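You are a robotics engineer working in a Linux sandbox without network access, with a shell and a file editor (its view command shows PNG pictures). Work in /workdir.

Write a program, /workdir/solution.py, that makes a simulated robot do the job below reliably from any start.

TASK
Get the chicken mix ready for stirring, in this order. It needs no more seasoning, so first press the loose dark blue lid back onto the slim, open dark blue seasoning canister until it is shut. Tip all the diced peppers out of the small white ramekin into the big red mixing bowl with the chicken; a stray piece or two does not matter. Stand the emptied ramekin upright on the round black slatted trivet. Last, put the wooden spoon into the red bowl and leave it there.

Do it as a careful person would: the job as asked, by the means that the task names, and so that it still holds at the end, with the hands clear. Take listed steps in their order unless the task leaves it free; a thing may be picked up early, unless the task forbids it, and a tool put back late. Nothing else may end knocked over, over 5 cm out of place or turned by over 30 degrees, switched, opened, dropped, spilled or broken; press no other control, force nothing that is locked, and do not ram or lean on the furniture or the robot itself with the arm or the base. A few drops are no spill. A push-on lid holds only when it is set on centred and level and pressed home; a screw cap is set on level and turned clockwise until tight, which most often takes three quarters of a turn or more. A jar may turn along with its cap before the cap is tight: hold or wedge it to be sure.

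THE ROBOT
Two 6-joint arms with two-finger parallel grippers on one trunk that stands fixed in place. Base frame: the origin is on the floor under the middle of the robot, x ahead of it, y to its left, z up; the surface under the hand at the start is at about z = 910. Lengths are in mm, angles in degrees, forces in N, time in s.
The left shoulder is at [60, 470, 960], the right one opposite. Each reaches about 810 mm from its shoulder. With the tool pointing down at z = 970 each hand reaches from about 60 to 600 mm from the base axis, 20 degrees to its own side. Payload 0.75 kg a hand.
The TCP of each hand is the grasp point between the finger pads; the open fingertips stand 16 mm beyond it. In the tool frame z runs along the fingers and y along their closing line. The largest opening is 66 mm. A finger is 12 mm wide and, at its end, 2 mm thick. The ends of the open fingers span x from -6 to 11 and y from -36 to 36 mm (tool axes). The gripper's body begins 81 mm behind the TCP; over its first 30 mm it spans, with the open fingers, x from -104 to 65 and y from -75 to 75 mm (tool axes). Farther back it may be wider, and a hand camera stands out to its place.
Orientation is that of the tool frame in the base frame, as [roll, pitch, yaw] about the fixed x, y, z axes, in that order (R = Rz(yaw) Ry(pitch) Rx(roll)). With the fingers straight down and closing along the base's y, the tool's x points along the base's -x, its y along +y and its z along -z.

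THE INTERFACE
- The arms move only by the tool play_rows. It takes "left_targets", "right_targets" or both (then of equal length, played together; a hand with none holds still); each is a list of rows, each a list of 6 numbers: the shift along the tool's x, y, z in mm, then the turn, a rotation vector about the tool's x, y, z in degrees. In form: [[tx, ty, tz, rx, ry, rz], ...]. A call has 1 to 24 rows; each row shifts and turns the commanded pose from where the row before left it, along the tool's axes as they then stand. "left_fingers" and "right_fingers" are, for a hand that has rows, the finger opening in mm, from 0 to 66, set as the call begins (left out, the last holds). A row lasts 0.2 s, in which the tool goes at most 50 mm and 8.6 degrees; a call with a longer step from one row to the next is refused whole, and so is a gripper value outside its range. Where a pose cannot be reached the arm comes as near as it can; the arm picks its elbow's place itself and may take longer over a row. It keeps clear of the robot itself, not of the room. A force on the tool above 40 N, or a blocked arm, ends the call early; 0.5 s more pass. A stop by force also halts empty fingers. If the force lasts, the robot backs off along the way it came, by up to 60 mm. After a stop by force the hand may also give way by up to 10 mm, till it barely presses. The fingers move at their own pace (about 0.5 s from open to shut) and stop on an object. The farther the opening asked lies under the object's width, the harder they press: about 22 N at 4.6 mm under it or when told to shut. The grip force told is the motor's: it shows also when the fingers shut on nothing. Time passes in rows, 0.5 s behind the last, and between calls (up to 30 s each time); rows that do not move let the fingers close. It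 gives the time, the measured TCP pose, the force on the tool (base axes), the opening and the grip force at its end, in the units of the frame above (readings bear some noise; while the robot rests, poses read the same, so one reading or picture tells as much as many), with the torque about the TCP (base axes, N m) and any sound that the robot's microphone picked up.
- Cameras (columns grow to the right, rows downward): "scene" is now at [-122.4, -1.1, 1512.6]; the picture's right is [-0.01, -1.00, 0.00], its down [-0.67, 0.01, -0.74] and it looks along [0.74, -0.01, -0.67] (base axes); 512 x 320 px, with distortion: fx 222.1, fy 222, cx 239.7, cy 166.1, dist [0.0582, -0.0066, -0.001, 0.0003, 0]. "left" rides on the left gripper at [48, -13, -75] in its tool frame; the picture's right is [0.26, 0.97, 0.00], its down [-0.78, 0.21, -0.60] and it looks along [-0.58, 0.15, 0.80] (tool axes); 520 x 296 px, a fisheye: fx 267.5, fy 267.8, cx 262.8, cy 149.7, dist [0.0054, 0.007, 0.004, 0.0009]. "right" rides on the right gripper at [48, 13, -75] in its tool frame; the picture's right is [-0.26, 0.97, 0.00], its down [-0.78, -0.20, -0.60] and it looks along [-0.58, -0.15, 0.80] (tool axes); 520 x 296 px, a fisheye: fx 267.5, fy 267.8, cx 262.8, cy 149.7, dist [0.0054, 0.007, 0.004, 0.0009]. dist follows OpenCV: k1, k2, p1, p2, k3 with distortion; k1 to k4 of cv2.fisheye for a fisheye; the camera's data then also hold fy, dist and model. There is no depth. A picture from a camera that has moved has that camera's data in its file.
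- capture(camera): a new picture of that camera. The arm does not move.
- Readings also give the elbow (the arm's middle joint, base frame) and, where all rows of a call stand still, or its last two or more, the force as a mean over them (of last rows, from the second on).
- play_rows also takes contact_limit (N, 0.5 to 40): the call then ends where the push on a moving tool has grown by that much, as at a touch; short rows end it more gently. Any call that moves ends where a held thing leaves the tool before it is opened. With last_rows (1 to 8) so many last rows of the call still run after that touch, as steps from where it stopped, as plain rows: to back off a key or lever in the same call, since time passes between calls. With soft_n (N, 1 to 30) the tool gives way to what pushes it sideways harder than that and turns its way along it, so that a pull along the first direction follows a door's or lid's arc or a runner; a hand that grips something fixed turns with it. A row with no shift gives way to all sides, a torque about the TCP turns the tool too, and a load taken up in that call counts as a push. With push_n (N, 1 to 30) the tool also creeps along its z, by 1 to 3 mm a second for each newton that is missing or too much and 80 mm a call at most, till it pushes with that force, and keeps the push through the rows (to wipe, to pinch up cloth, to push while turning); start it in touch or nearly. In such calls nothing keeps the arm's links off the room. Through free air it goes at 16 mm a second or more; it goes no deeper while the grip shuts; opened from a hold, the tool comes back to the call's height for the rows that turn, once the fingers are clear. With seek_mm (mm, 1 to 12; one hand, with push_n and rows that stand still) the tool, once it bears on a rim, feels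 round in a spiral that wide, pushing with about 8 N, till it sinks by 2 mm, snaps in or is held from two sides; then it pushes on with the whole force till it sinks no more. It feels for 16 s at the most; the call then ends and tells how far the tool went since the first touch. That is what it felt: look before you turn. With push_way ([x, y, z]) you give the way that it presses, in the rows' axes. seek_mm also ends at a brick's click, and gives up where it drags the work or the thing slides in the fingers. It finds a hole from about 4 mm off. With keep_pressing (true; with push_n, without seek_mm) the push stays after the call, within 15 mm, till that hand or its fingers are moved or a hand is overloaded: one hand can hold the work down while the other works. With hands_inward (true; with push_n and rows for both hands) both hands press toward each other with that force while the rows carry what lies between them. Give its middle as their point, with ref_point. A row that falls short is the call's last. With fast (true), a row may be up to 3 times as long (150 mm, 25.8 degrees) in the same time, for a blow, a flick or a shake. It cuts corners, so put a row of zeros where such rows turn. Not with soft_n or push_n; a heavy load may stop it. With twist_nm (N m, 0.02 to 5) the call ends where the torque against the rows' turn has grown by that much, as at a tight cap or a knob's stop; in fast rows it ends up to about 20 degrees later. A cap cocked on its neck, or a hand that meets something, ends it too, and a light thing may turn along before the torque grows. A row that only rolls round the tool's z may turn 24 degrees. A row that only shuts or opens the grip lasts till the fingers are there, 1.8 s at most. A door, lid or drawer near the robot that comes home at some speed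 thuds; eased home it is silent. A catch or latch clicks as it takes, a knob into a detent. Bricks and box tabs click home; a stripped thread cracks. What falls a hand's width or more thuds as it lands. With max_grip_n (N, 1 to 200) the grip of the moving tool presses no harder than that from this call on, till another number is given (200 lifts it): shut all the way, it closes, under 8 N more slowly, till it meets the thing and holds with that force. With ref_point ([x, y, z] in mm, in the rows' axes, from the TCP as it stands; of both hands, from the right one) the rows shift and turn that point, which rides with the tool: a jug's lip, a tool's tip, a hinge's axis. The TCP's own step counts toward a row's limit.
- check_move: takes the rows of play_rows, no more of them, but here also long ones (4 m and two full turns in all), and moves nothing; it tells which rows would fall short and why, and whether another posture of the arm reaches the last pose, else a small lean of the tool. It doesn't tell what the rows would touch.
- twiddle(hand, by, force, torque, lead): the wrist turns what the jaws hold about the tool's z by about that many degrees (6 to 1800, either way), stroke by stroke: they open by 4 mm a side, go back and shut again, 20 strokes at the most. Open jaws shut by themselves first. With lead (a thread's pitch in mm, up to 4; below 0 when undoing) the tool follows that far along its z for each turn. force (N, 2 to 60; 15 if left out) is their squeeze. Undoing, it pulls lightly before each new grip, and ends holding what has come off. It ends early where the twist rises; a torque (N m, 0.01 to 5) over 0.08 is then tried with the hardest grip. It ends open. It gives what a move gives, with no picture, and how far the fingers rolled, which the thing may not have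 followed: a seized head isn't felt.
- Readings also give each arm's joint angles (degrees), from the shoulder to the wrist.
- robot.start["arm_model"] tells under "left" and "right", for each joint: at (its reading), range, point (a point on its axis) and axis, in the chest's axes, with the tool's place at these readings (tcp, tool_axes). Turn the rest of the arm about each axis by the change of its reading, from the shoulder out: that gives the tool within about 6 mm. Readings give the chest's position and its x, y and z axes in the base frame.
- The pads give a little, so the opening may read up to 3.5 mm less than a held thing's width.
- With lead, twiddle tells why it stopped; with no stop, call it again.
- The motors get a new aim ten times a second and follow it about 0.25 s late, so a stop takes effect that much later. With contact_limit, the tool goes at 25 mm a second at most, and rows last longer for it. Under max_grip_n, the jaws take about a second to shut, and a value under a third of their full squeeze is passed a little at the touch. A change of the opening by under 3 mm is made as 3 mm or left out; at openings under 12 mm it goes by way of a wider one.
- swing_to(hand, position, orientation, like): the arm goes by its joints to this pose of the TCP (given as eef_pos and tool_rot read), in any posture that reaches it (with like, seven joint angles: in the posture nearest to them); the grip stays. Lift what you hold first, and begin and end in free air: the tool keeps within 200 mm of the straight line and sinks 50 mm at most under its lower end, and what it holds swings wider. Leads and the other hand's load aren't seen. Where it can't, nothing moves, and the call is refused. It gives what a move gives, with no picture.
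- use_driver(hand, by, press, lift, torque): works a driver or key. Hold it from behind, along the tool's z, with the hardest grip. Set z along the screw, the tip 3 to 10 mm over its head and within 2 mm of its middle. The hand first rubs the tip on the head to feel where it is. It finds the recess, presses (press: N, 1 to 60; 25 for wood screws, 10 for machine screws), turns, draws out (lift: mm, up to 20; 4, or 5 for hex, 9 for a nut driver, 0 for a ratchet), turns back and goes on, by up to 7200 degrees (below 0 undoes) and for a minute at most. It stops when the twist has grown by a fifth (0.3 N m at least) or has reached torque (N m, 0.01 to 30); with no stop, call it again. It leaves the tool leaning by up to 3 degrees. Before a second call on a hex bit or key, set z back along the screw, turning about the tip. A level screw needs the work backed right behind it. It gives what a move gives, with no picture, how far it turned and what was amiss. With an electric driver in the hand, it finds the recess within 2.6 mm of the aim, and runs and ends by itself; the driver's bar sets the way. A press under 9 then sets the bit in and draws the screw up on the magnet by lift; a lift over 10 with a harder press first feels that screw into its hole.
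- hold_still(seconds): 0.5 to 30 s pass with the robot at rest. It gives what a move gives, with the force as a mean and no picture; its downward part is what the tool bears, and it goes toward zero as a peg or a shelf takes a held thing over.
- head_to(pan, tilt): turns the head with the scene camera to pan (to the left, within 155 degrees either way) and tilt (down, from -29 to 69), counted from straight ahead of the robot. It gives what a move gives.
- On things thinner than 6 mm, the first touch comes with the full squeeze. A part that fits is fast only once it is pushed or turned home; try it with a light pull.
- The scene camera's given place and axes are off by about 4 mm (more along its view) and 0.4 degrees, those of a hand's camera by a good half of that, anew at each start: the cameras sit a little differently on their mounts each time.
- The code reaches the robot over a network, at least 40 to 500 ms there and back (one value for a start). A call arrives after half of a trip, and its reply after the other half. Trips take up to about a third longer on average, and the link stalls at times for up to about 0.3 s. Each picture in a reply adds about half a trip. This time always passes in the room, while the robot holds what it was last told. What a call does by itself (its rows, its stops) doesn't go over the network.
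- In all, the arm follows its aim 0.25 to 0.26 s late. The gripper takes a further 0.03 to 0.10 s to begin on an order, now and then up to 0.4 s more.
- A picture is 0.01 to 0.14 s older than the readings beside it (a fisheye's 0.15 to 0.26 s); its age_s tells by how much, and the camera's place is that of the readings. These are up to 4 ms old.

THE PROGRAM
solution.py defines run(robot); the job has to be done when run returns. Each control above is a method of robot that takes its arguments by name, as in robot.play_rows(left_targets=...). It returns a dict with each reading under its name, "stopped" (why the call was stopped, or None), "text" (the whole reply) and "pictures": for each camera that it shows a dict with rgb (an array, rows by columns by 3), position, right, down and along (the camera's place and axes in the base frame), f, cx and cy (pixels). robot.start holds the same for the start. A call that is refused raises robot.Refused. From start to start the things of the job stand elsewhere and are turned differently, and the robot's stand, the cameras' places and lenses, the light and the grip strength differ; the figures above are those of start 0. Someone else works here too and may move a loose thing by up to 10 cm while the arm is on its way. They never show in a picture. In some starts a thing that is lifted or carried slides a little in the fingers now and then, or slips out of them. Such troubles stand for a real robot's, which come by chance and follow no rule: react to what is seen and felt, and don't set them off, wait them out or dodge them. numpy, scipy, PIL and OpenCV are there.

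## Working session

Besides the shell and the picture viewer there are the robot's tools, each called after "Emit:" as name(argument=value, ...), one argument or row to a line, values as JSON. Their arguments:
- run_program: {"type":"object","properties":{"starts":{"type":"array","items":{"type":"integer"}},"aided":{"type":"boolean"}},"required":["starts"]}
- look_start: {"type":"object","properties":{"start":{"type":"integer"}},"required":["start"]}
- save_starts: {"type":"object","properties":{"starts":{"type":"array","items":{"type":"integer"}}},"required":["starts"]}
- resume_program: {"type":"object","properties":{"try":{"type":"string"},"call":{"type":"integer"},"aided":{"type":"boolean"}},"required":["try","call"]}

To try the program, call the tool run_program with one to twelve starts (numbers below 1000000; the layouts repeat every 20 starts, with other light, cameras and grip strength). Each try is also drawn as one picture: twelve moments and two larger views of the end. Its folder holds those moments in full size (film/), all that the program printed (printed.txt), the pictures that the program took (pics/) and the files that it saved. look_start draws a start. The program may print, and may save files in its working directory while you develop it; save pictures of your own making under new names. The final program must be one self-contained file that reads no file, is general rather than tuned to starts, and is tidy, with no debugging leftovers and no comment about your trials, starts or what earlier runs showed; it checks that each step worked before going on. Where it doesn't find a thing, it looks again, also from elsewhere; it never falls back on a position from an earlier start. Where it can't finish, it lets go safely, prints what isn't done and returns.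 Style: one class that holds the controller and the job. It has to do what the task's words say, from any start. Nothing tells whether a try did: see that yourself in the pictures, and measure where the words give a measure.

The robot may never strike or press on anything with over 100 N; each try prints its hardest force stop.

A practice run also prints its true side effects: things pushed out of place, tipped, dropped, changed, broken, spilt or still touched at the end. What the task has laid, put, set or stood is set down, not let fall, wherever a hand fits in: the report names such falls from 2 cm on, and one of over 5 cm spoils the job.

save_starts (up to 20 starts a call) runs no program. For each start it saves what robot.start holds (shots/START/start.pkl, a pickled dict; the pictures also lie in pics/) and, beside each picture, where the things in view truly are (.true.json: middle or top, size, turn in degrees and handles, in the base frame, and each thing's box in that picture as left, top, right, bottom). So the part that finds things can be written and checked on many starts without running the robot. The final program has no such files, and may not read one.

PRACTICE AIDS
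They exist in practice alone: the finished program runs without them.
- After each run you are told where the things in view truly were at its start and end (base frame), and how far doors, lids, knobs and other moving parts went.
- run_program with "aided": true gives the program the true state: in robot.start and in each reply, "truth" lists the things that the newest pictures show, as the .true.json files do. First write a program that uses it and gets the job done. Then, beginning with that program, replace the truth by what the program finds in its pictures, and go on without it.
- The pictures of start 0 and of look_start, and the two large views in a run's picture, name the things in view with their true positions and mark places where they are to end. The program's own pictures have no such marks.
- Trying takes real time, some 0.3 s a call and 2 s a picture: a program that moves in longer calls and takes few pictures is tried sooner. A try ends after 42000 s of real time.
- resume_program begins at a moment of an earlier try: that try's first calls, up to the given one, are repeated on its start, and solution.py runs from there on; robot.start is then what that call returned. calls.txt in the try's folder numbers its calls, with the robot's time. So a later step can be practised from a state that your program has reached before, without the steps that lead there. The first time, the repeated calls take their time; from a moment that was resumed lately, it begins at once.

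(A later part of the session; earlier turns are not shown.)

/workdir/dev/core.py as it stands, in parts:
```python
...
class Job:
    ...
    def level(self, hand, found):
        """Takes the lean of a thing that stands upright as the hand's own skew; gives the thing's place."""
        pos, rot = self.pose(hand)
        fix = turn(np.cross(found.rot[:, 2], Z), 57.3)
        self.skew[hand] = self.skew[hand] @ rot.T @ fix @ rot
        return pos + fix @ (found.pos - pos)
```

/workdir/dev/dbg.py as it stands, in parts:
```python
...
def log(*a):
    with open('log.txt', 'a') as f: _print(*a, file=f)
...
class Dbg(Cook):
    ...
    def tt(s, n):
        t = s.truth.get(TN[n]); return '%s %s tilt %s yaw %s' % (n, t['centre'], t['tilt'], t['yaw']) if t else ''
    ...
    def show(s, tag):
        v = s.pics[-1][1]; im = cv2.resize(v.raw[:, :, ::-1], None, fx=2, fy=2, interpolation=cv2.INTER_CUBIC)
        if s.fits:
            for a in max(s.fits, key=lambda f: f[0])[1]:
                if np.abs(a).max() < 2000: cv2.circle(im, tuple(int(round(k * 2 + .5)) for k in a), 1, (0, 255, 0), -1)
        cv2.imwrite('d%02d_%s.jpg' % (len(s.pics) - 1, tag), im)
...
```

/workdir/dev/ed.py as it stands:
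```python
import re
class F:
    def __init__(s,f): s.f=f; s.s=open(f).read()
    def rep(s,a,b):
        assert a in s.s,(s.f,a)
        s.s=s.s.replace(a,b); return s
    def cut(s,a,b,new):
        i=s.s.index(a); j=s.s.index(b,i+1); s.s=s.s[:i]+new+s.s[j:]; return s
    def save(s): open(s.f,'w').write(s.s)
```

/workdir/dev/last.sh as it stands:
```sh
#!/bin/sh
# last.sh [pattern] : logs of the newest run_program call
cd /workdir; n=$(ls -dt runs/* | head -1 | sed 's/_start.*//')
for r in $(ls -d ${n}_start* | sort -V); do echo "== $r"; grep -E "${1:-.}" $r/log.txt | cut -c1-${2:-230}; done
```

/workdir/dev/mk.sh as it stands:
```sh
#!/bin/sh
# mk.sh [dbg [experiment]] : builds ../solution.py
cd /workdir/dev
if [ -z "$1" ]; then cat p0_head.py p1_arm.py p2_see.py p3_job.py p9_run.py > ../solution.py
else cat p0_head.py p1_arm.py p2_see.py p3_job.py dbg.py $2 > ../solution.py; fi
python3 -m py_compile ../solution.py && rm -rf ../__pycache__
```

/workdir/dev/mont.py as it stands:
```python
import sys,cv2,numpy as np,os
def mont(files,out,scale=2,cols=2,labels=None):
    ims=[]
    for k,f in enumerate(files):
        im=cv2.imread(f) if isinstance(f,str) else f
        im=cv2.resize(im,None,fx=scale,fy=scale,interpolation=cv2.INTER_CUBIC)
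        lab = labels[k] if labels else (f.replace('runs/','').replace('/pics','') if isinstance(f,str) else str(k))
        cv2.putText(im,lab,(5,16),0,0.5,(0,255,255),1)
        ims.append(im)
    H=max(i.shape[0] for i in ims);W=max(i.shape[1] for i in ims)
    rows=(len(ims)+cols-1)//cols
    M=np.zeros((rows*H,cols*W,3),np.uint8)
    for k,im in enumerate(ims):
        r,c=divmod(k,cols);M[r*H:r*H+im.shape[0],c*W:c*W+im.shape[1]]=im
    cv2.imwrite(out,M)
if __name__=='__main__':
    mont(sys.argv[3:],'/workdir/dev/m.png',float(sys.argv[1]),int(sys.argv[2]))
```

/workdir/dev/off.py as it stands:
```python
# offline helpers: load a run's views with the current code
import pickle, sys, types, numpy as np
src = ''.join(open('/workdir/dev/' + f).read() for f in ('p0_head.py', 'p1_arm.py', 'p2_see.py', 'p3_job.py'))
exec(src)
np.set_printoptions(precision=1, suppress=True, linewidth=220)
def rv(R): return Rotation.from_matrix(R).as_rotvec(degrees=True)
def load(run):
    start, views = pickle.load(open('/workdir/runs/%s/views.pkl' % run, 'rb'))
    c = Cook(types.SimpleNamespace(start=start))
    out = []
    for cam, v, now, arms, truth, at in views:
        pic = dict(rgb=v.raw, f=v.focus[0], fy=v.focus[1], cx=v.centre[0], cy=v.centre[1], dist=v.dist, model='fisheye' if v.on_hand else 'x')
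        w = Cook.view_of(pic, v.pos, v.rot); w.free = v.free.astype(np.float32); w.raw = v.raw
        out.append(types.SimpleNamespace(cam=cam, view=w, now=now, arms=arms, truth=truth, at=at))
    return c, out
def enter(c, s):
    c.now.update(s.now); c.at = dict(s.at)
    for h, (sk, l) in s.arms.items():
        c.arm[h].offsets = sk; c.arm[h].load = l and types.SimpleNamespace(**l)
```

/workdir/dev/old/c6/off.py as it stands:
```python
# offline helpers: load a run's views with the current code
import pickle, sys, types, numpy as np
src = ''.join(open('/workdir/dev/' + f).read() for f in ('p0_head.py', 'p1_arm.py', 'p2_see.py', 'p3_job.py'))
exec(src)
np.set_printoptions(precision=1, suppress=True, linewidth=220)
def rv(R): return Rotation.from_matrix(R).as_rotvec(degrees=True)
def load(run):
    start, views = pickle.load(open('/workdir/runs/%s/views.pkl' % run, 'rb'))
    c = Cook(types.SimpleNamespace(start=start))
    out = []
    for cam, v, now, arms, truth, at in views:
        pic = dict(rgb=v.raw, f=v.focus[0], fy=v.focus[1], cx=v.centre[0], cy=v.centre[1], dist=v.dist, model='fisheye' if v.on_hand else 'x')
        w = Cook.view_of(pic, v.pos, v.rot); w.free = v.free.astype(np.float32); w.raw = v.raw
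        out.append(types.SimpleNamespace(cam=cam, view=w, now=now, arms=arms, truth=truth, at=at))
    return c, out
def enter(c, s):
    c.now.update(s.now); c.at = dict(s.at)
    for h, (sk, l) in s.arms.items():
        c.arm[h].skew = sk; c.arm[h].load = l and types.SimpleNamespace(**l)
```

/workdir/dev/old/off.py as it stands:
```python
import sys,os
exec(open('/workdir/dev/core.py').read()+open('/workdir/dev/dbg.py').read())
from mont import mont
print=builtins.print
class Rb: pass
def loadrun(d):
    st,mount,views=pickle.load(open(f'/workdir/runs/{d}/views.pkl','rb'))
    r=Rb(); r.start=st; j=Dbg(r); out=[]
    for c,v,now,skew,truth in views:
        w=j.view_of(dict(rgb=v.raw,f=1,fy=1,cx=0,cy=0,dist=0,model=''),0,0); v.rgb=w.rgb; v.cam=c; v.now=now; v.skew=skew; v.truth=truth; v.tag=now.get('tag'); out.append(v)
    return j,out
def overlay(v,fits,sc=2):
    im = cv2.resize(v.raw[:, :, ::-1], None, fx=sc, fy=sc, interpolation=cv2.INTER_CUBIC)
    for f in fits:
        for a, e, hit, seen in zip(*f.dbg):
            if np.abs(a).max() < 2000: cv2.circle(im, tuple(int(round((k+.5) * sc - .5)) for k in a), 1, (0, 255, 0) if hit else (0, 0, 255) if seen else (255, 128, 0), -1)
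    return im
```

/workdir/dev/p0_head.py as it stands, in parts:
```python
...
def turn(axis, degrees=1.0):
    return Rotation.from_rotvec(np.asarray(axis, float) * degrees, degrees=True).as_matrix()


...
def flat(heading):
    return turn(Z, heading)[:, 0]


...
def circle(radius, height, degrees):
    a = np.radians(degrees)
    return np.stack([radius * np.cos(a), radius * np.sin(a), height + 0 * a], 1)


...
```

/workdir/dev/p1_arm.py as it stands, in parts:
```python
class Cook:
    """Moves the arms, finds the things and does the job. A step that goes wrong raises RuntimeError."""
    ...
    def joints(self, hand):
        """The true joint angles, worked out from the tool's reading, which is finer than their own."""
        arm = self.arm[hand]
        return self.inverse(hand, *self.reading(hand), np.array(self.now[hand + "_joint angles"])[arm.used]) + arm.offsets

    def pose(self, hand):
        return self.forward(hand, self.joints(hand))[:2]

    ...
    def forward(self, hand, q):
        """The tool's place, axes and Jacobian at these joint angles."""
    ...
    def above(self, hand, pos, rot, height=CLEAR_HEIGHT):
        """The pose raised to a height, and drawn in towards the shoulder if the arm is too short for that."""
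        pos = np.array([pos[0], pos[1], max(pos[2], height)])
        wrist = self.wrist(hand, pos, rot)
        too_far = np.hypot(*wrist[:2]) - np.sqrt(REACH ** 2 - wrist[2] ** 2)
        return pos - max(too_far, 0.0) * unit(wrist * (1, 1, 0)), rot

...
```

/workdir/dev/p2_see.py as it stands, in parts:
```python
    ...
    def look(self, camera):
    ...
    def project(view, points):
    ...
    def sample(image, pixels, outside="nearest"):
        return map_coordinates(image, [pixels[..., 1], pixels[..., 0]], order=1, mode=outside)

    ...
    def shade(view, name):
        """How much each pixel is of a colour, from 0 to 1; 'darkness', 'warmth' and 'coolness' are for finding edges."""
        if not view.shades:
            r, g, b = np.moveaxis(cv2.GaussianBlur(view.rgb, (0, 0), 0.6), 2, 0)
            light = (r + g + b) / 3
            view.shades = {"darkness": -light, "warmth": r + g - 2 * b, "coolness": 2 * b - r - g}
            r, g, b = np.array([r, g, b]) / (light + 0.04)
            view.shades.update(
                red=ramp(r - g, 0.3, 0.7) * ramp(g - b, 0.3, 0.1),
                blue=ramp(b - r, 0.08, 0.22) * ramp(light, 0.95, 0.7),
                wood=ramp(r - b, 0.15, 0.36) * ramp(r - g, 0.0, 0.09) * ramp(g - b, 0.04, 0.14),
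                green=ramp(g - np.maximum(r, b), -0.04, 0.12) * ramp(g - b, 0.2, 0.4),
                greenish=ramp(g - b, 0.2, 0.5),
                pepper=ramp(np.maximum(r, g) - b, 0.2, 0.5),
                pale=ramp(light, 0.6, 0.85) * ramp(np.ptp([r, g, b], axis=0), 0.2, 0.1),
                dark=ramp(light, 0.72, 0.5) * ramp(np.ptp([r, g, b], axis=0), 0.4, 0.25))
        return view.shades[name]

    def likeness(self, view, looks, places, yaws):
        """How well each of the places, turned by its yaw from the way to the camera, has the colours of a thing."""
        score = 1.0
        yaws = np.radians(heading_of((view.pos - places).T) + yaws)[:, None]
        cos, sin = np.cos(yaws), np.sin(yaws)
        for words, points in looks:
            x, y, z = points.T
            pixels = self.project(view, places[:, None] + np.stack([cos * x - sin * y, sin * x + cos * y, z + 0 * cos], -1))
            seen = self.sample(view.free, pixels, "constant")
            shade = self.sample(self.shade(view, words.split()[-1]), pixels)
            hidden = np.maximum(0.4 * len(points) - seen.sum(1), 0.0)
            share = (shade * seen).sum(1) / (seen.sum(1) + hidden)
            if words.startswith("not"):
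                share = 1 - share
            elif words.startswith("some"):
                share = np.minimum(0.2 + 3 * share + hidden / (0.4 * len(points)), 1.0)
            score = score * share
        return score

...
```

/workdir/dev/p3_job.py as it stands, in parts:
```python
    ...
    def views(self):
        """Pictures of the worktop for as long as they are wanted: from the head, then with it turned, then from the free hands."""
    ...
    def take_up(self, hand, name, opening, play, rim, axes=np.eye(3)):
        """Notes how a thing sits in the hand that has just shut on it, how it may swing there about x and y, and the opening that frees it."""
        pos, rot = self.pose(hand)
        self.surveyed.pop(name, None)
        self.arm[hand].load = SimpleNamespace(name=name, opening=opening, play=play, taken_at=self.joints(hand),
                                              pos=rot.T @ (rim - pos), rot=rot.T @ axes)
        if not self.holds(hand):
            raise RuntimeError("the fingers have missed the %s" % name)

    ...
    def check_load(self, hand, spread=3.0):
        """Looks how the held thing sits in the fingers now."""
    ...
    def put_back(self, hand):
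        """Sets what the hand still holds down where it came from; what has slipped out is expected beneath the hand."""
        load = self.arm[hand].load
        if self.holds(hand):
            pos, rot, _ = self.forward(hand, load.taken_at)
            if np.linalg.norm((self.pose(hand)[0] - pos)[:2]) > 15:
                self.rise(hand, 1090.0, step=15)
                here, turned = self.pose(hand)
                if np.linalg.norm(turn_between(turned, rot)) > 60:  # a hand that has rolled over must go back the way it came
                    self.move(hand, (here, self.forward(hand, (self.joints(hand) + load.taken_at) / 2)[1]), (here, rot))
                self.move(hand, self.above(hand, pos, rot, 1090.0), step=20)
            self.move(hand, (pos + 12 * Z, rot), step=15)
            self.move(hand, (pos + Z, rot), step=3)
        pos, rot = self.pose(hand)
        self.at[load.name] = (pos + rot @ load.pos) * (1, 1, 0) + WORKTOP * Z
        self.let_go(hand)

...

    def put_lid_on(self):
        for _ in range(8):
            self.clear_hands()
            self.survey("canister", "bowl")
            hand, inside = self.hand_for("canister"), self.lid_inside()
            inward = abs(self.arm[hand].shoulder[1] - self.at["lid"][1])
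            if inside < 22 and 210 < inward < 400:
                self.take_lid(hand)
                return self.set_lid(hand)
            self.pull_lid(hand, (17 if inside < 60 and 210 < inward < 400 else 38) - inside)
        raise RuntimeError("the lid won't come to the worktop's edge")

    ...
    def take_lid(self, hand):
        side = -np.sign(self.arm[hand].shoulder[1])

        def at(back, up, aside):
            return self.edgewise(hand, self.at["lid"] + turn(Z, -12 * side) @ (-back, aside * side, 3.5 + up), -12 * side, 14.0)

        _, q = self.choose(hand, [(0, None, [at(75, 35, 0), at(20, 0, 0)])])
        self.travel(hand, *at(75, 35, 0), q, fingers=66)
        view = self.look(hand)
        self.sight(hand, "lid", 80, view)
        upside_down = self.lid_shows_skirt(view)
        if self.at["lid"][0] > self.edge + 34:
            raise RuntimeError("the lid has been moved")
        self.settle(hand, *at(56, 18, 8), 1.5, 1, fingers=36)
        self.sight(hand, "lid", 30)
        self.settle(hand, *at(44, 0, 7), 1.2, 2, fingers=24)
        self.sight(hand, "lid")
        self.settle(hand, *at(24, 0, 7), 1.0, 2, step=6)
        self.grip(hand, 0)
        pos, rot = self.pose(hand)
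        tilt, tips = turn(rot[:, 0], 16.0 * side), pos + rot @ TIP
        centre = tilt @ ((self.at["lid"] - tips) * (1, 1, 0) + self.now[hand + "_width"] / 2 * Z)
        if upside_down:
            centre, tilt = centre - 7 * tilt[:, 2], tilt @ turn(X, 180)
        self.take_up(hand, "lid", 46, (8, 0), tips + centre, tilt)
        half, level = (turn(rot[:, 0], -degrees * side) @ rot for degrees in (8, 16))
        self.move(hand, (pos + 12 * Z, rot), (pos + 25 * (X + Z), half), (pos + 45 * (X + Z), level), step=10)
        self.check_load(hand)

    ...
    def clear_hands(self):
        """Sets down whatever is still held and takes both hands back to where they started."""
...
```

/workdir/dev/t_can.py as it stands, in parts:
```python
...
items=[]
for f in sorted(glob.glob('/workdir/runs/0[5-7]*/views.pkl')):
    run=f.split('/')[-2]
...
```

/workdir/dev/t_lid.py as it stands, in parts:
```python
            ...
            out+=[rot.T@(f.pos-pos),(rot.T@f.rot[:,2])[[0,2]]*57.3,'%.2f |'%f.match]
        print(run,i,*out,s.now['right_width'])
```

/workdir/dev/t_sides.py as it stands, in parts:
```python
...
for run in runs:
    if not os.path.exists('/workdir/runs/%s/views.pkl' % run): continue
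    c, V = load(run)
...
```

```bash
cd /workdir/dev; sed -n 50,62p ../runs/080_start69/calls.txt; python3 - <<'EOF'
from ed import *
f=F('p3_job.py')
f.rep('''        self.arm[hand].load = SimpleNamespace(name=name, opening=opening, play=play, taken_at=self.joints(hand),
                                              pos=rot.T @ (rim - pos), rot=rot.T @ axes)
''','''        arm.load = SimpleNamespace(name=name, opening=opening, play=play, taken_at=self.joints(hand) - arm.offsets,
                                   pos=rot.T @ (rim - pos), rot=rot.T @ axes)
''')
f.rep('''        """Notes how a thing sits in the hand that has just shut on it, how it may swing there about x and y, and the opening that frees it."""
        pos, rot = self.pose(hand)
''','''        """Notes how a thing sits in the hand that has shut on it, the opening that frees it, and how it may swing about x and y."""
        arm, (pos, rot) = self.arm[hand], self.pose(hand)
''')
f.rep('''            pos, rot, _ = self.forward(hand, load.taken_at)
            if np.linalg.norm((self.pose(hand)[0] - pos)[:2]) > 15:
''','''            taken_at = load.taken_at + self.arm[hand].offsets
            pos, rot, _ = self.forward(hand, taken_at)
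            way = self.lifting_lid(hand, pos, rot)[::-1] if load.name == "lid" else [(pos + 12 * Z, rot)]
            if np.linalg.norm((self.pose(hand)[0] - way[0][0])[:2]) > 15:
''')
f.rep('''(self.joints(hand) + load.taken_at) / 2)[1]), (here, rot))
                self.move(hand, self.above(hand, pos, rot, 1090.0), step=20)
            self.move(hand, (pos + 12 * Z, rot), step=15)
''','''(self.joints(hand) + taken_at) / 2)[1]), (here, way[0][1]))
                self.move(hand, self.above(hand, *way[0], 1090.0), step=20)
            self.move(hand, *way, step=10)
''')
f.rep('''        half, level = (turn(rot[:, 0], -degrees * side) @ rot for degrees in (8, 16))
        self.move(hand, (pos + 12 * Z, rot), (pos + 25 * (X + Z), half), (pos + 45 * (X + Z), level), step=10)
''','''        self.move(hand, *self.lifting_lid(hand, pos, rot), step=10)
''')
f.rep('''    def put_lid_on(self):
''','''    def lifting_lid(self, hand, pos, rot):
        """The way up and in from the edge, on which the hand comes level. Taken backwards, it lays even a drooping lid flat."""
        axis = np.sign(self.arm[hand].shoulder[1]) * rot[:, 0]
        return [(pos + (ahead, 0, up), turn(axis, tilt) @ rot) for ahead, up, tilt in ((0, 12, 0), (25, 28, 8), (45, 62, 16))]

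    def put_lid_on(self):
''')
f.save()
EOF
cat > e20.py <<'EOF'
class E(Resumed, Dbg):
    origin = '080_start69'
    def run(s):
        _, V = pickle.load(open('/workdir/runs/%s/views.pkl' % s.origin, 'rb'))
        cam, v, now, arms, truth, at = V[11]
        s.at = dict(at); s.edge = 217.0
        off, load = arms['right']; a = s.arm['right']; a.offsets = off
        a.load = SimpleNamespace(**load); a.load.taken_at = a.load.taken_at - off
        mv = s.move
        def move(hand, *p, **k):
            for q in p:
                mv(hand, q, **k); s.look(hand); s.show('pb'); log('PB', s.pose(hand)[0], s.tt('lid'), s.now['right_width'])
        s.move = move
        s.put_back('right'); del s.move
        s.clear_hands(); s.look('scene'); log('PB end', s.tt('lid'))
EXP = E
EOF
./mk.sh dbg e20.py
```

```text
50 63.8 s play_rows
51 64.7 s play_rows
52 66.3 s play_rows
53 68.6 s play_rows
54 69.8 s hold_still
55 69.9 s capture
56 72.7 s play_rows
57 74.0 s play_rows
58 76.9 s play_rows
59 78.5 s play_rows
60 80.4 s play_rows
61 81.6 s hold_still
62 81.7 s capture
```

Emit:
resume_program(
  try="080_start69",
  call=55,
  aided=true,
)

```text
start 69: the program ran to its end; ended at 95 s after 21 calls; force stops 0; side effects: none; picture: runs/081_start69/film.png
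truly, at the start (base frame, mm): seasoning canister middle [400.0, -230.0, 965.0], turned -90.0 degrees; ramekin middle [360.0, 240.0, 939.0], turned -90.0 degrees; mixing bowl middle [400.0, 0.0, 966.0], turned -90.0 degrees; trivet middle [340.0, 410.0, 919.0], turned -90.0 degrees; wooden spoon middle [537.0, -295.0, 922.0], turned -89.0 degrees; canister lid middle [340.0, -330.0, 914.0], turned -90.0 degrees; spoon rest middle [537.0, -285.0, 917.0], turned -89.0 degrees; top worktop unit drawer middle [458.0, 420.0, 780.0], slid to 0.0 (shut 0.0, open 475.0); chip bowl middle [580.0, -700.0, 953.0], turned -90.0 degrees
truly, at the end (base frame, mm): seasoning canister middle [400.0, -230.0, 965.0], turned -90.0 degrees; ramekin middle [360.0, 240.0, 939.0], turned -90.0 degrees; mixing bowl middle [400.0, 0.0, 966.0], turned -90.0 degrees; trivet middle [340.0, 410.0, 919.0], turned -90.0 degrees; wooden spoon middle [537.0, -295.0, 922.0], turned -89.0 degrees; canister lid middle [239.0, -200.0, 914.0], turned -78.0 degrees; spoon rest middle [537.0, -285.0, 917.0], turned -89.0 degrees; top worktop unit drawer middle [458.0, 420.0, 780.0], slid to 0.0 (shut 0.0, open 475.0); chip bowl middle [580.0, -700.0, 953.0], turned -90.0 degrees
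truly, parts that move: top worktop unit drawer slides from 0 (shut) to 475 (open) mm: 0 at the start, 0 to 0 on the way, 0 at the end; right pan cupboard door turns from 0 (shut) to 108 (open) degrees: 0 at the start, 0 to 0 on the way, 0 at the end; left pan cupboard door turns from 0 (shut) to 108 (open) degrees: 0 at the start, 0 to 0 on the way, 0 at the end
```

```bash
cd /workdir; dev/last.sh 'PB|Error|PRINT|STOP|TEXT' 200; python3 dev/mont.py 0.6 3 $(ls -dt runs/* | head -1)/d*_pb.jpg
```

```text
== runs/081_start69
PB [ 239.9 -184.5  981.1] lid [273.0, -200.0, 954.0] tilt 55 yaw -99.0 3.1
PB [ 217.3 -181.3  950.9] lid [257.0, -199.0, 931.0] tilt 33 yaw -88.0 5.2
PB [ 195.7 -184.2  933. ] lid [240.0, -201.0, 922.0] tilt 14 yaw -78.0 6.0
PB [ 194.  -184.1  922.6] lid [240.0, -200.0, 917.0] tilt 5 yaw -78.0 6.5
PB [ 156.6 -178.4  921.4] lid [239.0, -200.0, 914.0] tilt 0 yaw -78.0 46.3
PB end lid [239.0, -200.0, 914.0] tilt 0 yaw -78.0
```

View /workdir/dev/m.png

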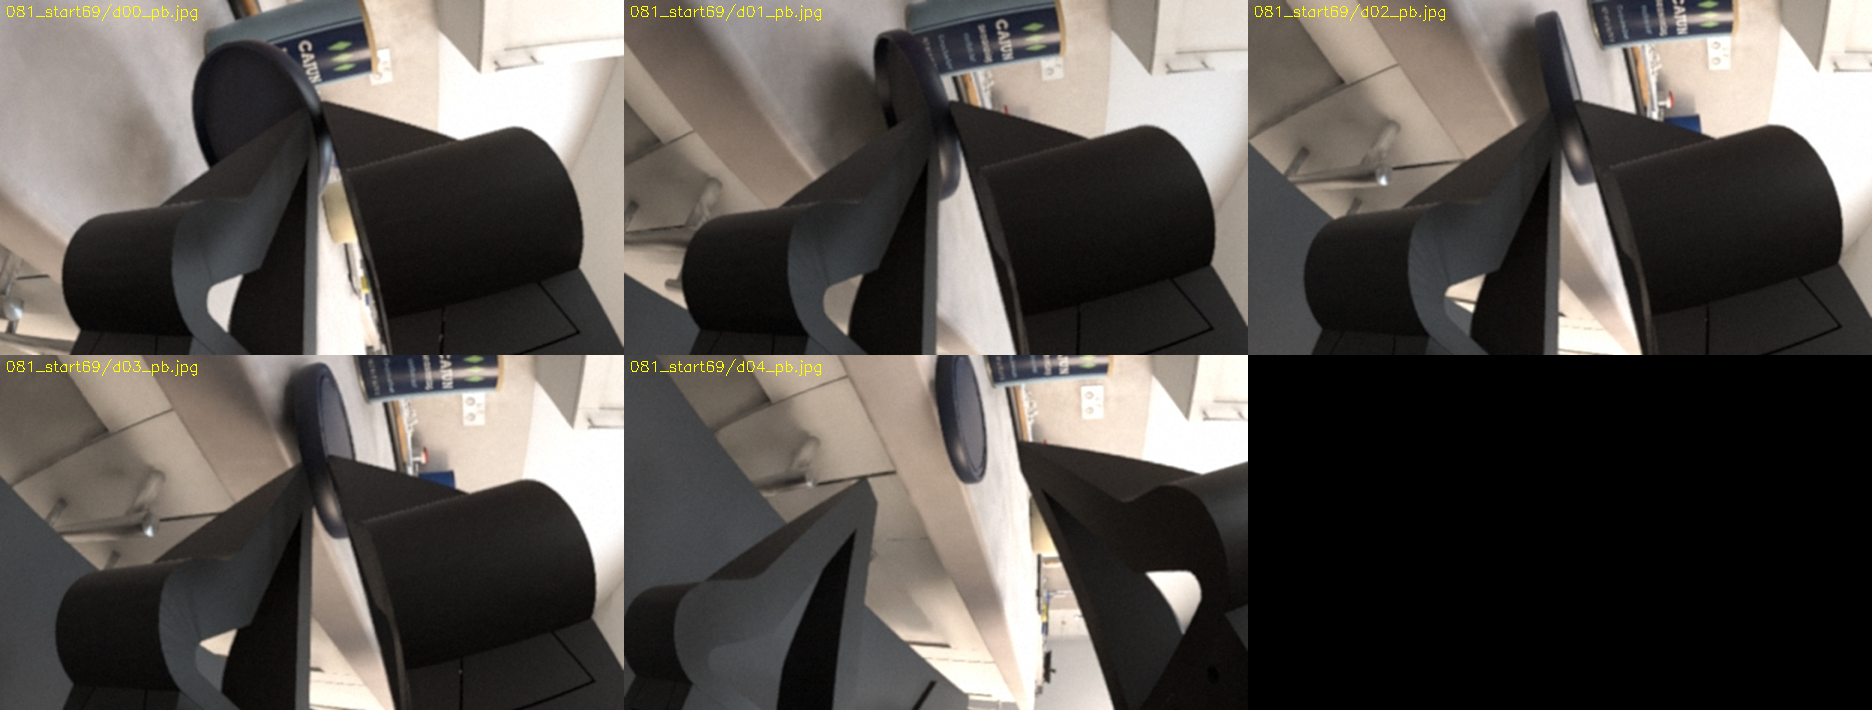

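```bash
cd /workdir; cat runs/073_start1001/printed.txt; ls runs/073_start1001/pics | grep png | tr '\n' ' '; python3 dev/mont.py 0.62 6 $(ls runs/073_start1001/pics/*.png | tail -42 | head -36)
```

```text
could not stand the ramekin on the trivet: the ramekin can't be made out
could not stand the ramekin on the trivet: the ramekin is not on the trivet
done
000_left.png 000_right.png 000_scene.png 001_scene.png 002_scene.png 005_right.png 022_scene.png 023_scene.png 026_right.png 038_scene.png 039_scene.png 043_right.png 046_right.png 051_right.png 057_right.png 060_right.png 063_right.png 072_right.png 077_right.png 087_right.png 092_right.png 097_right.png 110_scene.png 111_scene.png 114_left.png 118_left.png 126_left.png 128_scene.png 130_scene.png 131_left.png 136_left.png 138_left.png 141_left.png 143_left.png 146_left.png 149_left.png 150_scene.png 152_scene.png 154_left.png 164_left.png 171_left.png 173_left.png 176_left.png 182_left.png 184_left.png 185_scene.png 187_scene.png 189_left.png 201_left.png 205_scene.png 208_left.png 211_left.png 217_left.png 219_left.png 220_scene.png 222_scene.png 224_left.png 235_left.png 240_scene.png 241_scene.png 242_scene.png 243_scene.png 246_right.png 248_right.png 256_right.png 259_right.png 260_scene.png 262_scene.png 263_right.png 280_scene.png 281_scene.png 
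```

View /workdir/dev/m.png

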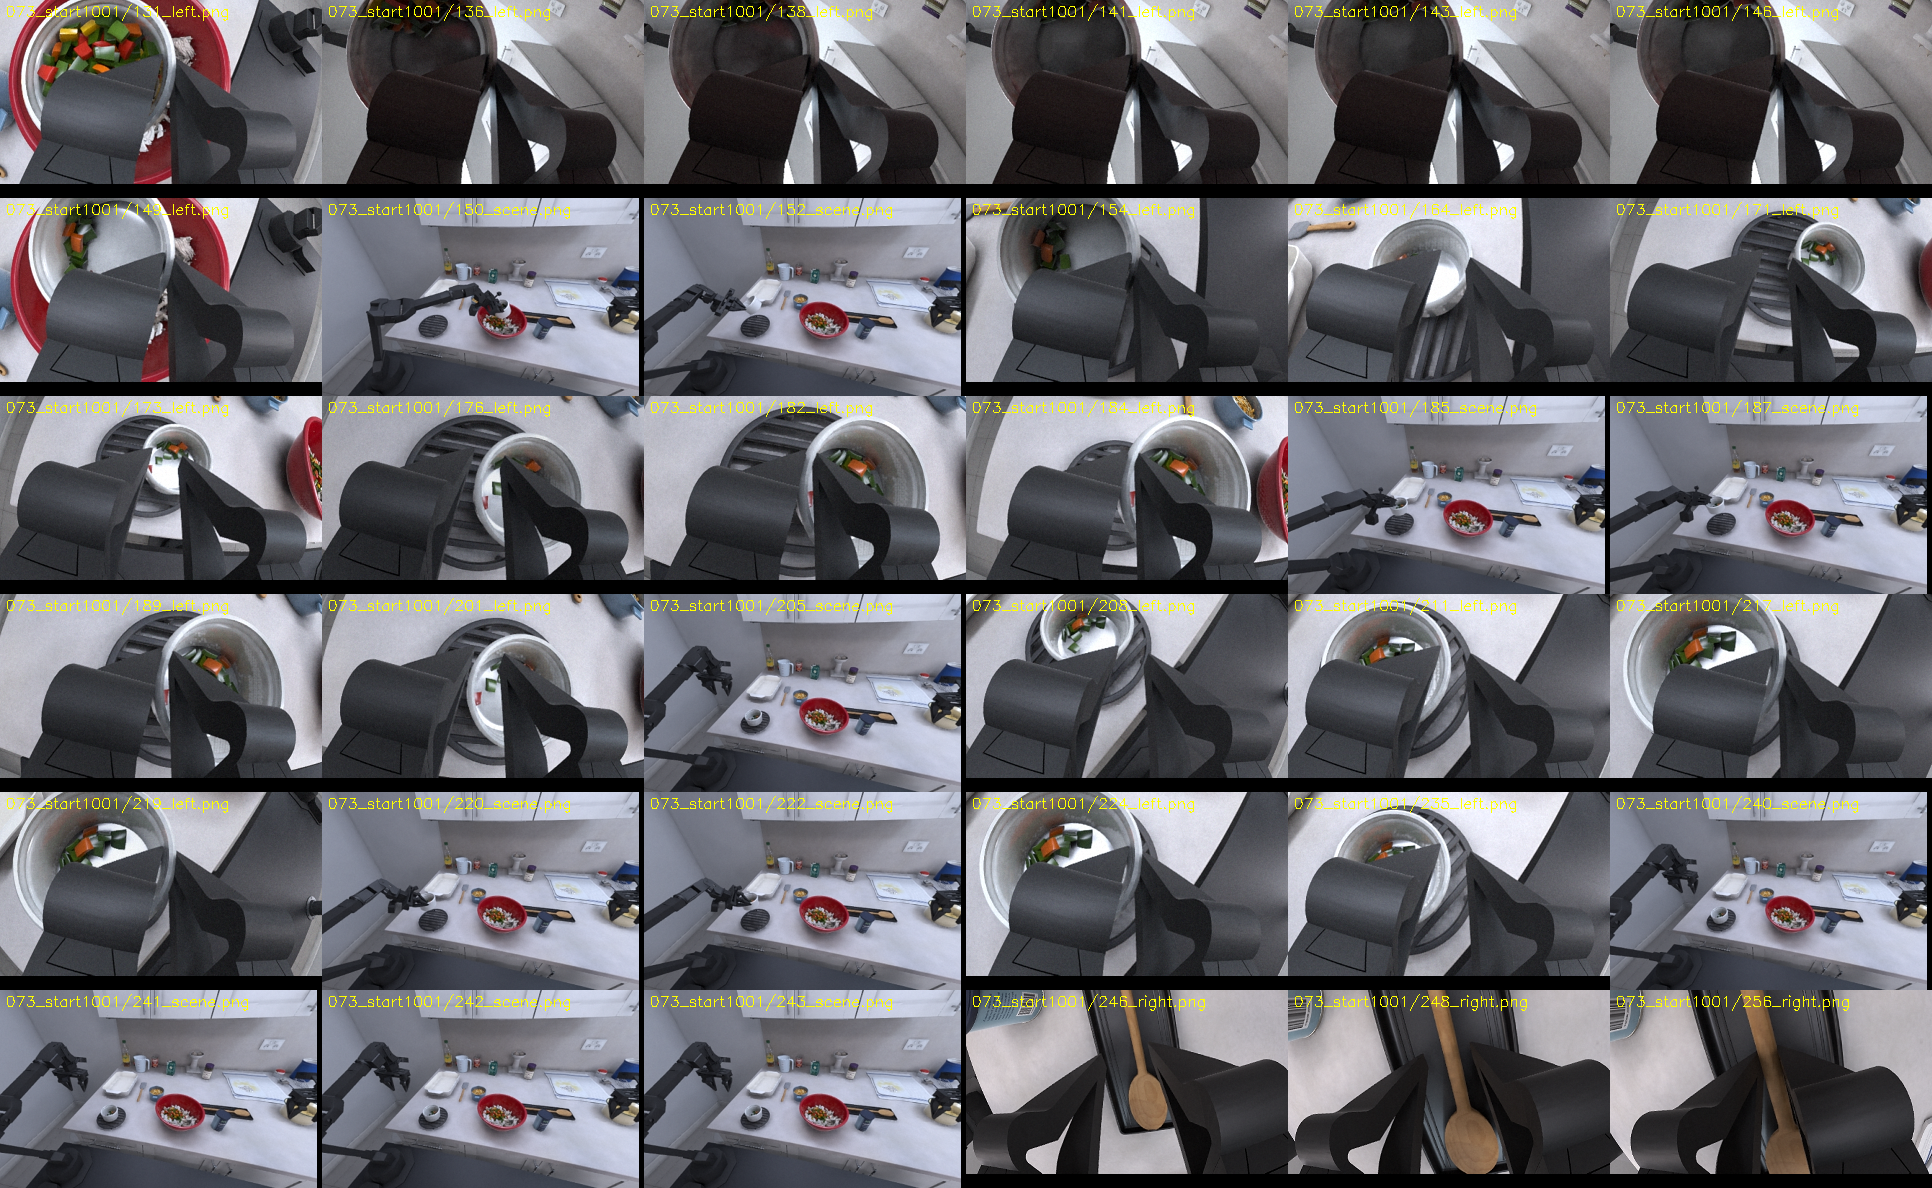

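```bash
cd /workdir; P=runs/073_start1001/pics; python3 dev/mont.py 1.2 3 $P/126_left.png $P/131_left.png $P/136_left.png $P/138_left.png $P/141_left.png $P/146_left.png $P/149_left.png $P/154_left.png $P/164_left.png; grep -E "peppers|load v[0-9]+ ramekin" runs/076_start1001/log.txt runs/076_start1000/log.txt | cut -c1-240
```

```text
runs/076_start1001/log.txt:STEP tip the peppers into the bowl c134
runs/076_start1001/log.txt: load v37 ramekin [  1.1 -43.8   2.3] tilt [4.3 3.8] at [346.8 188.1 973.9] w 6.1 g 28.1 match 1.00/2 | true ramekin [353.0, 192.0, 946.0] tilt 7 yaw -87.0 
runs/076_start1001/log.txt:PRINT could not tip the peppers into the bowl: stopped in row 6 (left hand): the held thing left the tool; the commanded pose is now the measured one
runs/076_start1001/log.txt: load v46 ramekin [  1.7 -43.7   1. ] tilt [4.7 2.9] at [307.3 171.8 975.1] w 6.4 g 28.2 match 1.00/2 | true ramekin [311.0, 172.0, 947.0] tilt 6 yaw -94.0 
runs/076_start1001/log.txt: load v49 ramekin [  1.7 -43.8   0.8] tilt [4.8 2.9] at [ 379.2  -27.9 1105.1] w 6.4 g 27.7 match 1.00/1 | true ramekin [386.0, -25.0, 1076.0] tilt 6 yaw -97.0 
runs/076_start1001/log.txt: load v50 ramekin [  2.6 -45.6   6. ] tilt [-23.9  39.4] at [ 388.9  -52.5 1110.2] w 5.1 g 27.6 match 0.69/50 | true ramekin [407.0, -72.0, 1125.0] tilt 125 yaw -19.0 
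runs/076_start1001/log.txt: peppers 0.000
runs/076_start1001/log.txt: load v51 ramekin [  2.1 -44.5   0.4] tilt [-18.6  48.1] at [ 388.2  -46.8 1110.2] w 5.1 g 27.6 match 0.75/50 | true ramekin [407.0, -72.0, 1125.0] tilt 125 yaw -19.0 
runs/076_start1001/log.txt: peppers 0.000
runs/076_start1001/log.txt: load v52 ramekin [  4.1 -45.3   3.9] tilt [ 3.1 19. ] at [ 383.   -33.1 1104.7] w 5.1 g 28.3 match 0.92/4 | true ramekin [392.0, -39.0, 1073.0] tilt 17 yaw -107.0 
runs/076_start1001/log.txt: load v55 ramekin [  4.2 -45.4   5.2] tilt [ 0.2 -0.5] at [ 333.   356.5 1009.6] w 5.1 g 27.9 match 0.94/1 | true ramekin [339.0, 361.0, 979.0] tilt 3 yaw -107.0 
runs/076_start1000/log.txt:STEP tip the peppers into the bowl c90
runs/076_start1000/log.txt: load v25 ramekin [  2.  -43.4  -0.3] tilt [3.9 3.4] at [354.4 188.7 975.5] w 6.5 g 32.9 match 1.00/1 | true ramekin [352.0, 192.0, 945.0] tilt 5 yaw -86.0 
runs/076_start1000/log.txt: load v28 ramekin [  2.  -43.6  -0.2] tilt [4.7 2.7] at [ 381.   -28.  1103.4] w 6.1 g 33.1 match 1.00/1 | true ramekin [382.0, -25.0, 1072.0] tilt 5 yaw -94.0 
runs/076_start1000/log.txt: load v29 ramekin [  6.  -40.1  -5.8] tilt [-12.   36.7] at [ 392.9  -38.9 1107. ] w 6.1 g 32.9 match 0.95/6 | true ramekin [396.0, -61.0, 1131.0] tilt 138 yaw -40.0 
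runs/076_start1000/log.txt: peppers 0.000
runs/076_start1000/log.txt: load v30 ramekin [  6.1 -40.3  -6.1] tilt [-12.5  36.5] at [ 392.6  -38.7 1106.9] w 6.1 g 32.9 match 0.97/1 | true ramekin [396.0, -61.0, 1131.0] tilt 138 yaw -40.0 
runs/076_start1000/log.txt: peppers 0.000
runs/076_start1000/log.txt: load v31 ramekin [  2.6 -43.6  -1. ] tilt [3.5 3.9] at [ 379.9  -27.8 1105.3] w 5.8 g 33.1 match 1.00/2 | true ramekin [381.0, -25.0, 1073.0] tilt 4 yaw -94.0 
runs/076_start1000/log.txt: load v34 ramekin [  2.5 -43.6  -0.5] tilt [ 0.4 -0.2] at [ 335.5  362.3 1008.7] w 5.8 g 33.2 match 1.00/1 | true ramekin [331.0, 370.0, 977.0] tilt 2 yaw -95.0 
```

View /workdir/dev/m.png

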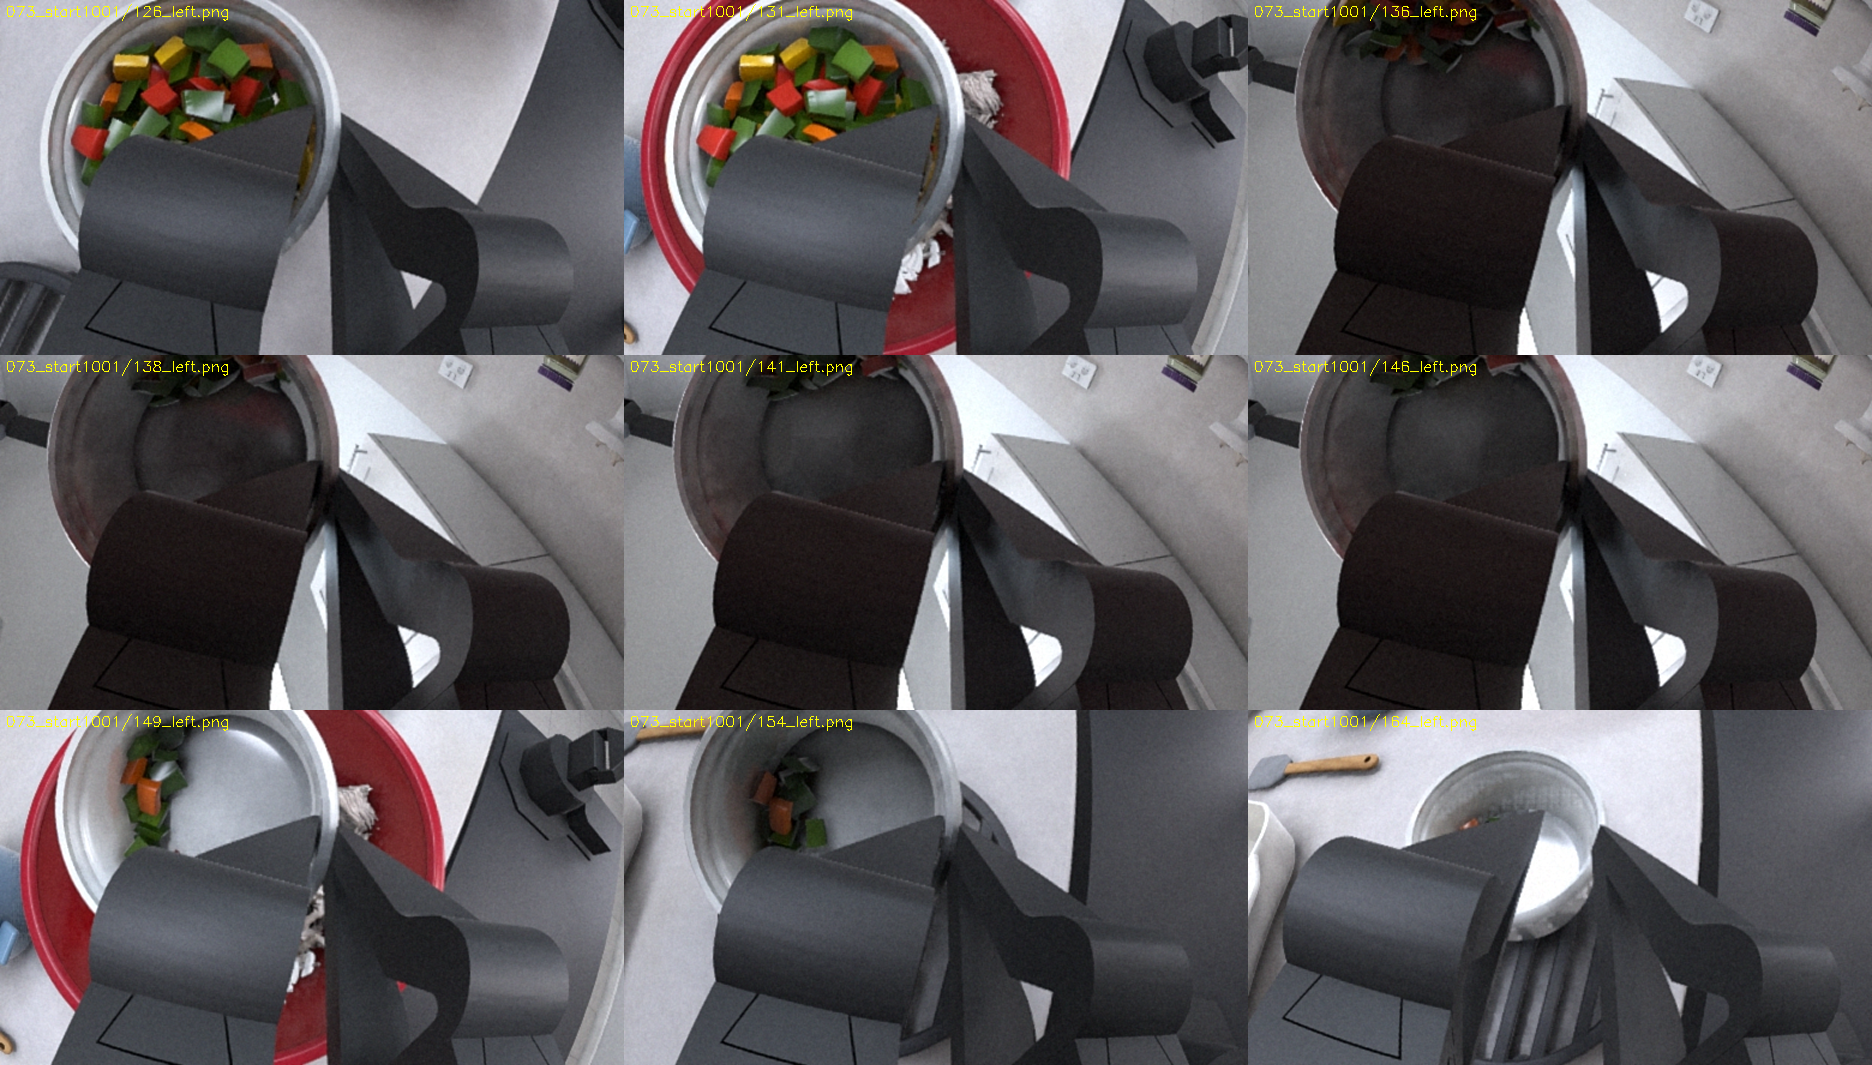

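```bash
cd /workdir/dev; rm -f can_items.pkl; cat > t_pep.py <<'EOF'
exec(open('off.py').read())
import glob, re, cv2
out=[]
for f in sorted(glob.glob('/workdir/runs/0[5-7]*/views.pkl')):
    run=f.split('/')[-2]
    if run<'056': continue
    L=open(f.replace('views.pkl','log.txt')).read()
    m=re.findall(r' peppers [\d.]+\n(?:(?! load).*\n)*? load v(\d+) ramekin',L)
    if not m: continue
    i=int(m[-1]); pe=re.findall(r' peppers ([\d.]+)',L)
    inv=re.findall(r'ramekin \[.*?\] tilt (1\d\d)',L)
    start,V=pickle.load(open(f,'rb'))
    c=Cook(types.SimpleNamespace(start=start))
    cam,v,now,arms,truth,at=V[i]
    pic=dict(rgb=v.raw,f=v.focus[0],fy=v.focus[1],cx=v.centre[0],cy=v.centre[1],dist=v.dist,model='fisheye')
    enter(c,types.SimpleNamespace(now=now,arms=arms,at=at)); c.call=lambda name,**a:{'pictures':{cam:pic}}
    if not c.arm[cam].load: continue
    view=c.check_load(cam); load=c.arm[cam].load; pos,rot=c.pose(cam)
    inside=np.vstack([circle(radius,0.0,np.arange(0,360,100/radius)) for radius in np.arange(1,43,1.7)])
    px=c.project(view,pos+(load.pos+inside@load.rot.T)@rot.T); seen=c.sample(view.free,px,'constant')>0.9
    a=[(c.sample(c.shade(view,n),px)[seen]>0.6).mean() for n in ('greenish','pepper')]
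    print(run,'inv',pe,inv[:1],'upright %.3f %.3f'%tuple(a),'alpha %.0f'%np.degrees(np.arctan2(load.rot[0,2],-load.rot[2,2])))
    out.append((run,v.raw))
ims=[cv2.putText(cv2.resize(np.ascontiguousarray(im[:, :, ::-1]),None,fx=.55,fy=.55),r,(3,150),0,.45,(0,255,255)) for r,im in out]
while len(ims)%7: ims.append(ims[0]*0)
cv2.imwrite('m.png',np.vstack([np.hstack(ims[k:k+7]) for k in range(0,len(ims),7)]))
EOF
python3 t_pep.py
```

```text
056_start10 inv ['0.000', '0.000'] ['136'] upright 0.000 0.000 alpha 35
056_start12 inv ['0.000', '0.000'] ['132'] upright 0.000 0.000 alpha 32
056_start13 inv ['0.000', '0.000'] ['131'] upright 0.000 0.000 alpha 35
056_start17 inv ['0.000', '0.000'] ['138'] upright 0.000 0.000 alpha 40
056_start18 inv ['0.000', '0.000'] ['130'] upright 0.000 0.000 alpha 31
056_start22 inv ['0.000', '0.000'] ['139'] upright 0.000 0.000 alpha 41
059_start14 inv ['0.000', '0.000'] ['135'] upright 0.000 0.000 alpha 36
060_start10 inv ['0.000', '0.000'] ['123'] upright 0.000 0.000 alpha 25
060_start12 inv ['0.000', '0.000'] ['138'] upright 0.000 0.000 alpha 39
060_start15 inv ['0.000', '0.000'] ['137'] upright 0.000 0.000 alpha 37
060_start20 inv ['0.000', '0.000'] ['137'] upright 0.014 0.014 alpha 38
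060_start22 inv ['0.000', '0.000'] ['130'] upright 0.000 0.000 alpha 32
062_start62 inv ['0.000', '0.000'] ['137'] upright 0.000 0.000 alpha 39
064_start65 inv ['0.000', '0.000'] ['135'] upright 0.000 0.000 alpha 37
064_start74 inv ['0.000', '0.000'] ['136'] upright 0.000 0.000 alpha 36
064_start75 inv ['0.000', '0.000'] ['136'] upright 0.000 0.000 alpha 37
064_start76 inv ['0.000', '0.000'] ['140'] upright 0.000 0.000 alpha 43
064_start77 inv ['0.000', '0.000'] ['130'] upright 0.000 0.000 alpha 33
064_start79 inv ['0.000', '0.000'] ['135'] upright 0.000 0.000 alpha 36
065_start63 inv ['0.000', '0.000'] ['139'] upright 0.000 0.000 alpha 42
065_start64 inv ['0.000', '0.000'] ['136'] upright 0.000 0.000 alpha 36
065_start66 inv ['0.000', '0.000'] ['138'] upright 0.000 0.000 alpha 40
065_start69 inv ['0.000', '0.000'] ['132'] upright 0.000 0.000 alpha 36
066_start66 inv ['0.000', '0.000'] ['141'] upright 0.000 0.000 alpha 43
066_start67 inv ['0.000', '0.000'] ['139'] upright 0.004 0.004 alpha 40
066_start68 inv ['0.000', '0.000'] ['137'] upright 0.000 0.000 alpha 40
066_start70 inv ['0.000', '0.000'] ['137'] upright 0.000 0.000 alpha 40
066_start95 inv ['0.000', '0.000'] ['135'] upright 0.000 0.000 alpha 36
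072_start72 inv ['0.000', '0.000'] ['137'] upright 0.000 0.000 alpha 40
072_start82 inv ['0.000', '0.000'] ['139'] upright 0.000 0.000 alpha 39
076_start1000 inv ['0.000', '0.000'] ['138'] upright 0.000 0.000 alpha 41
076_start1001 inv ['0.000', '0.000'] ['125'] upright 0.006 0.006 alpha 26
```

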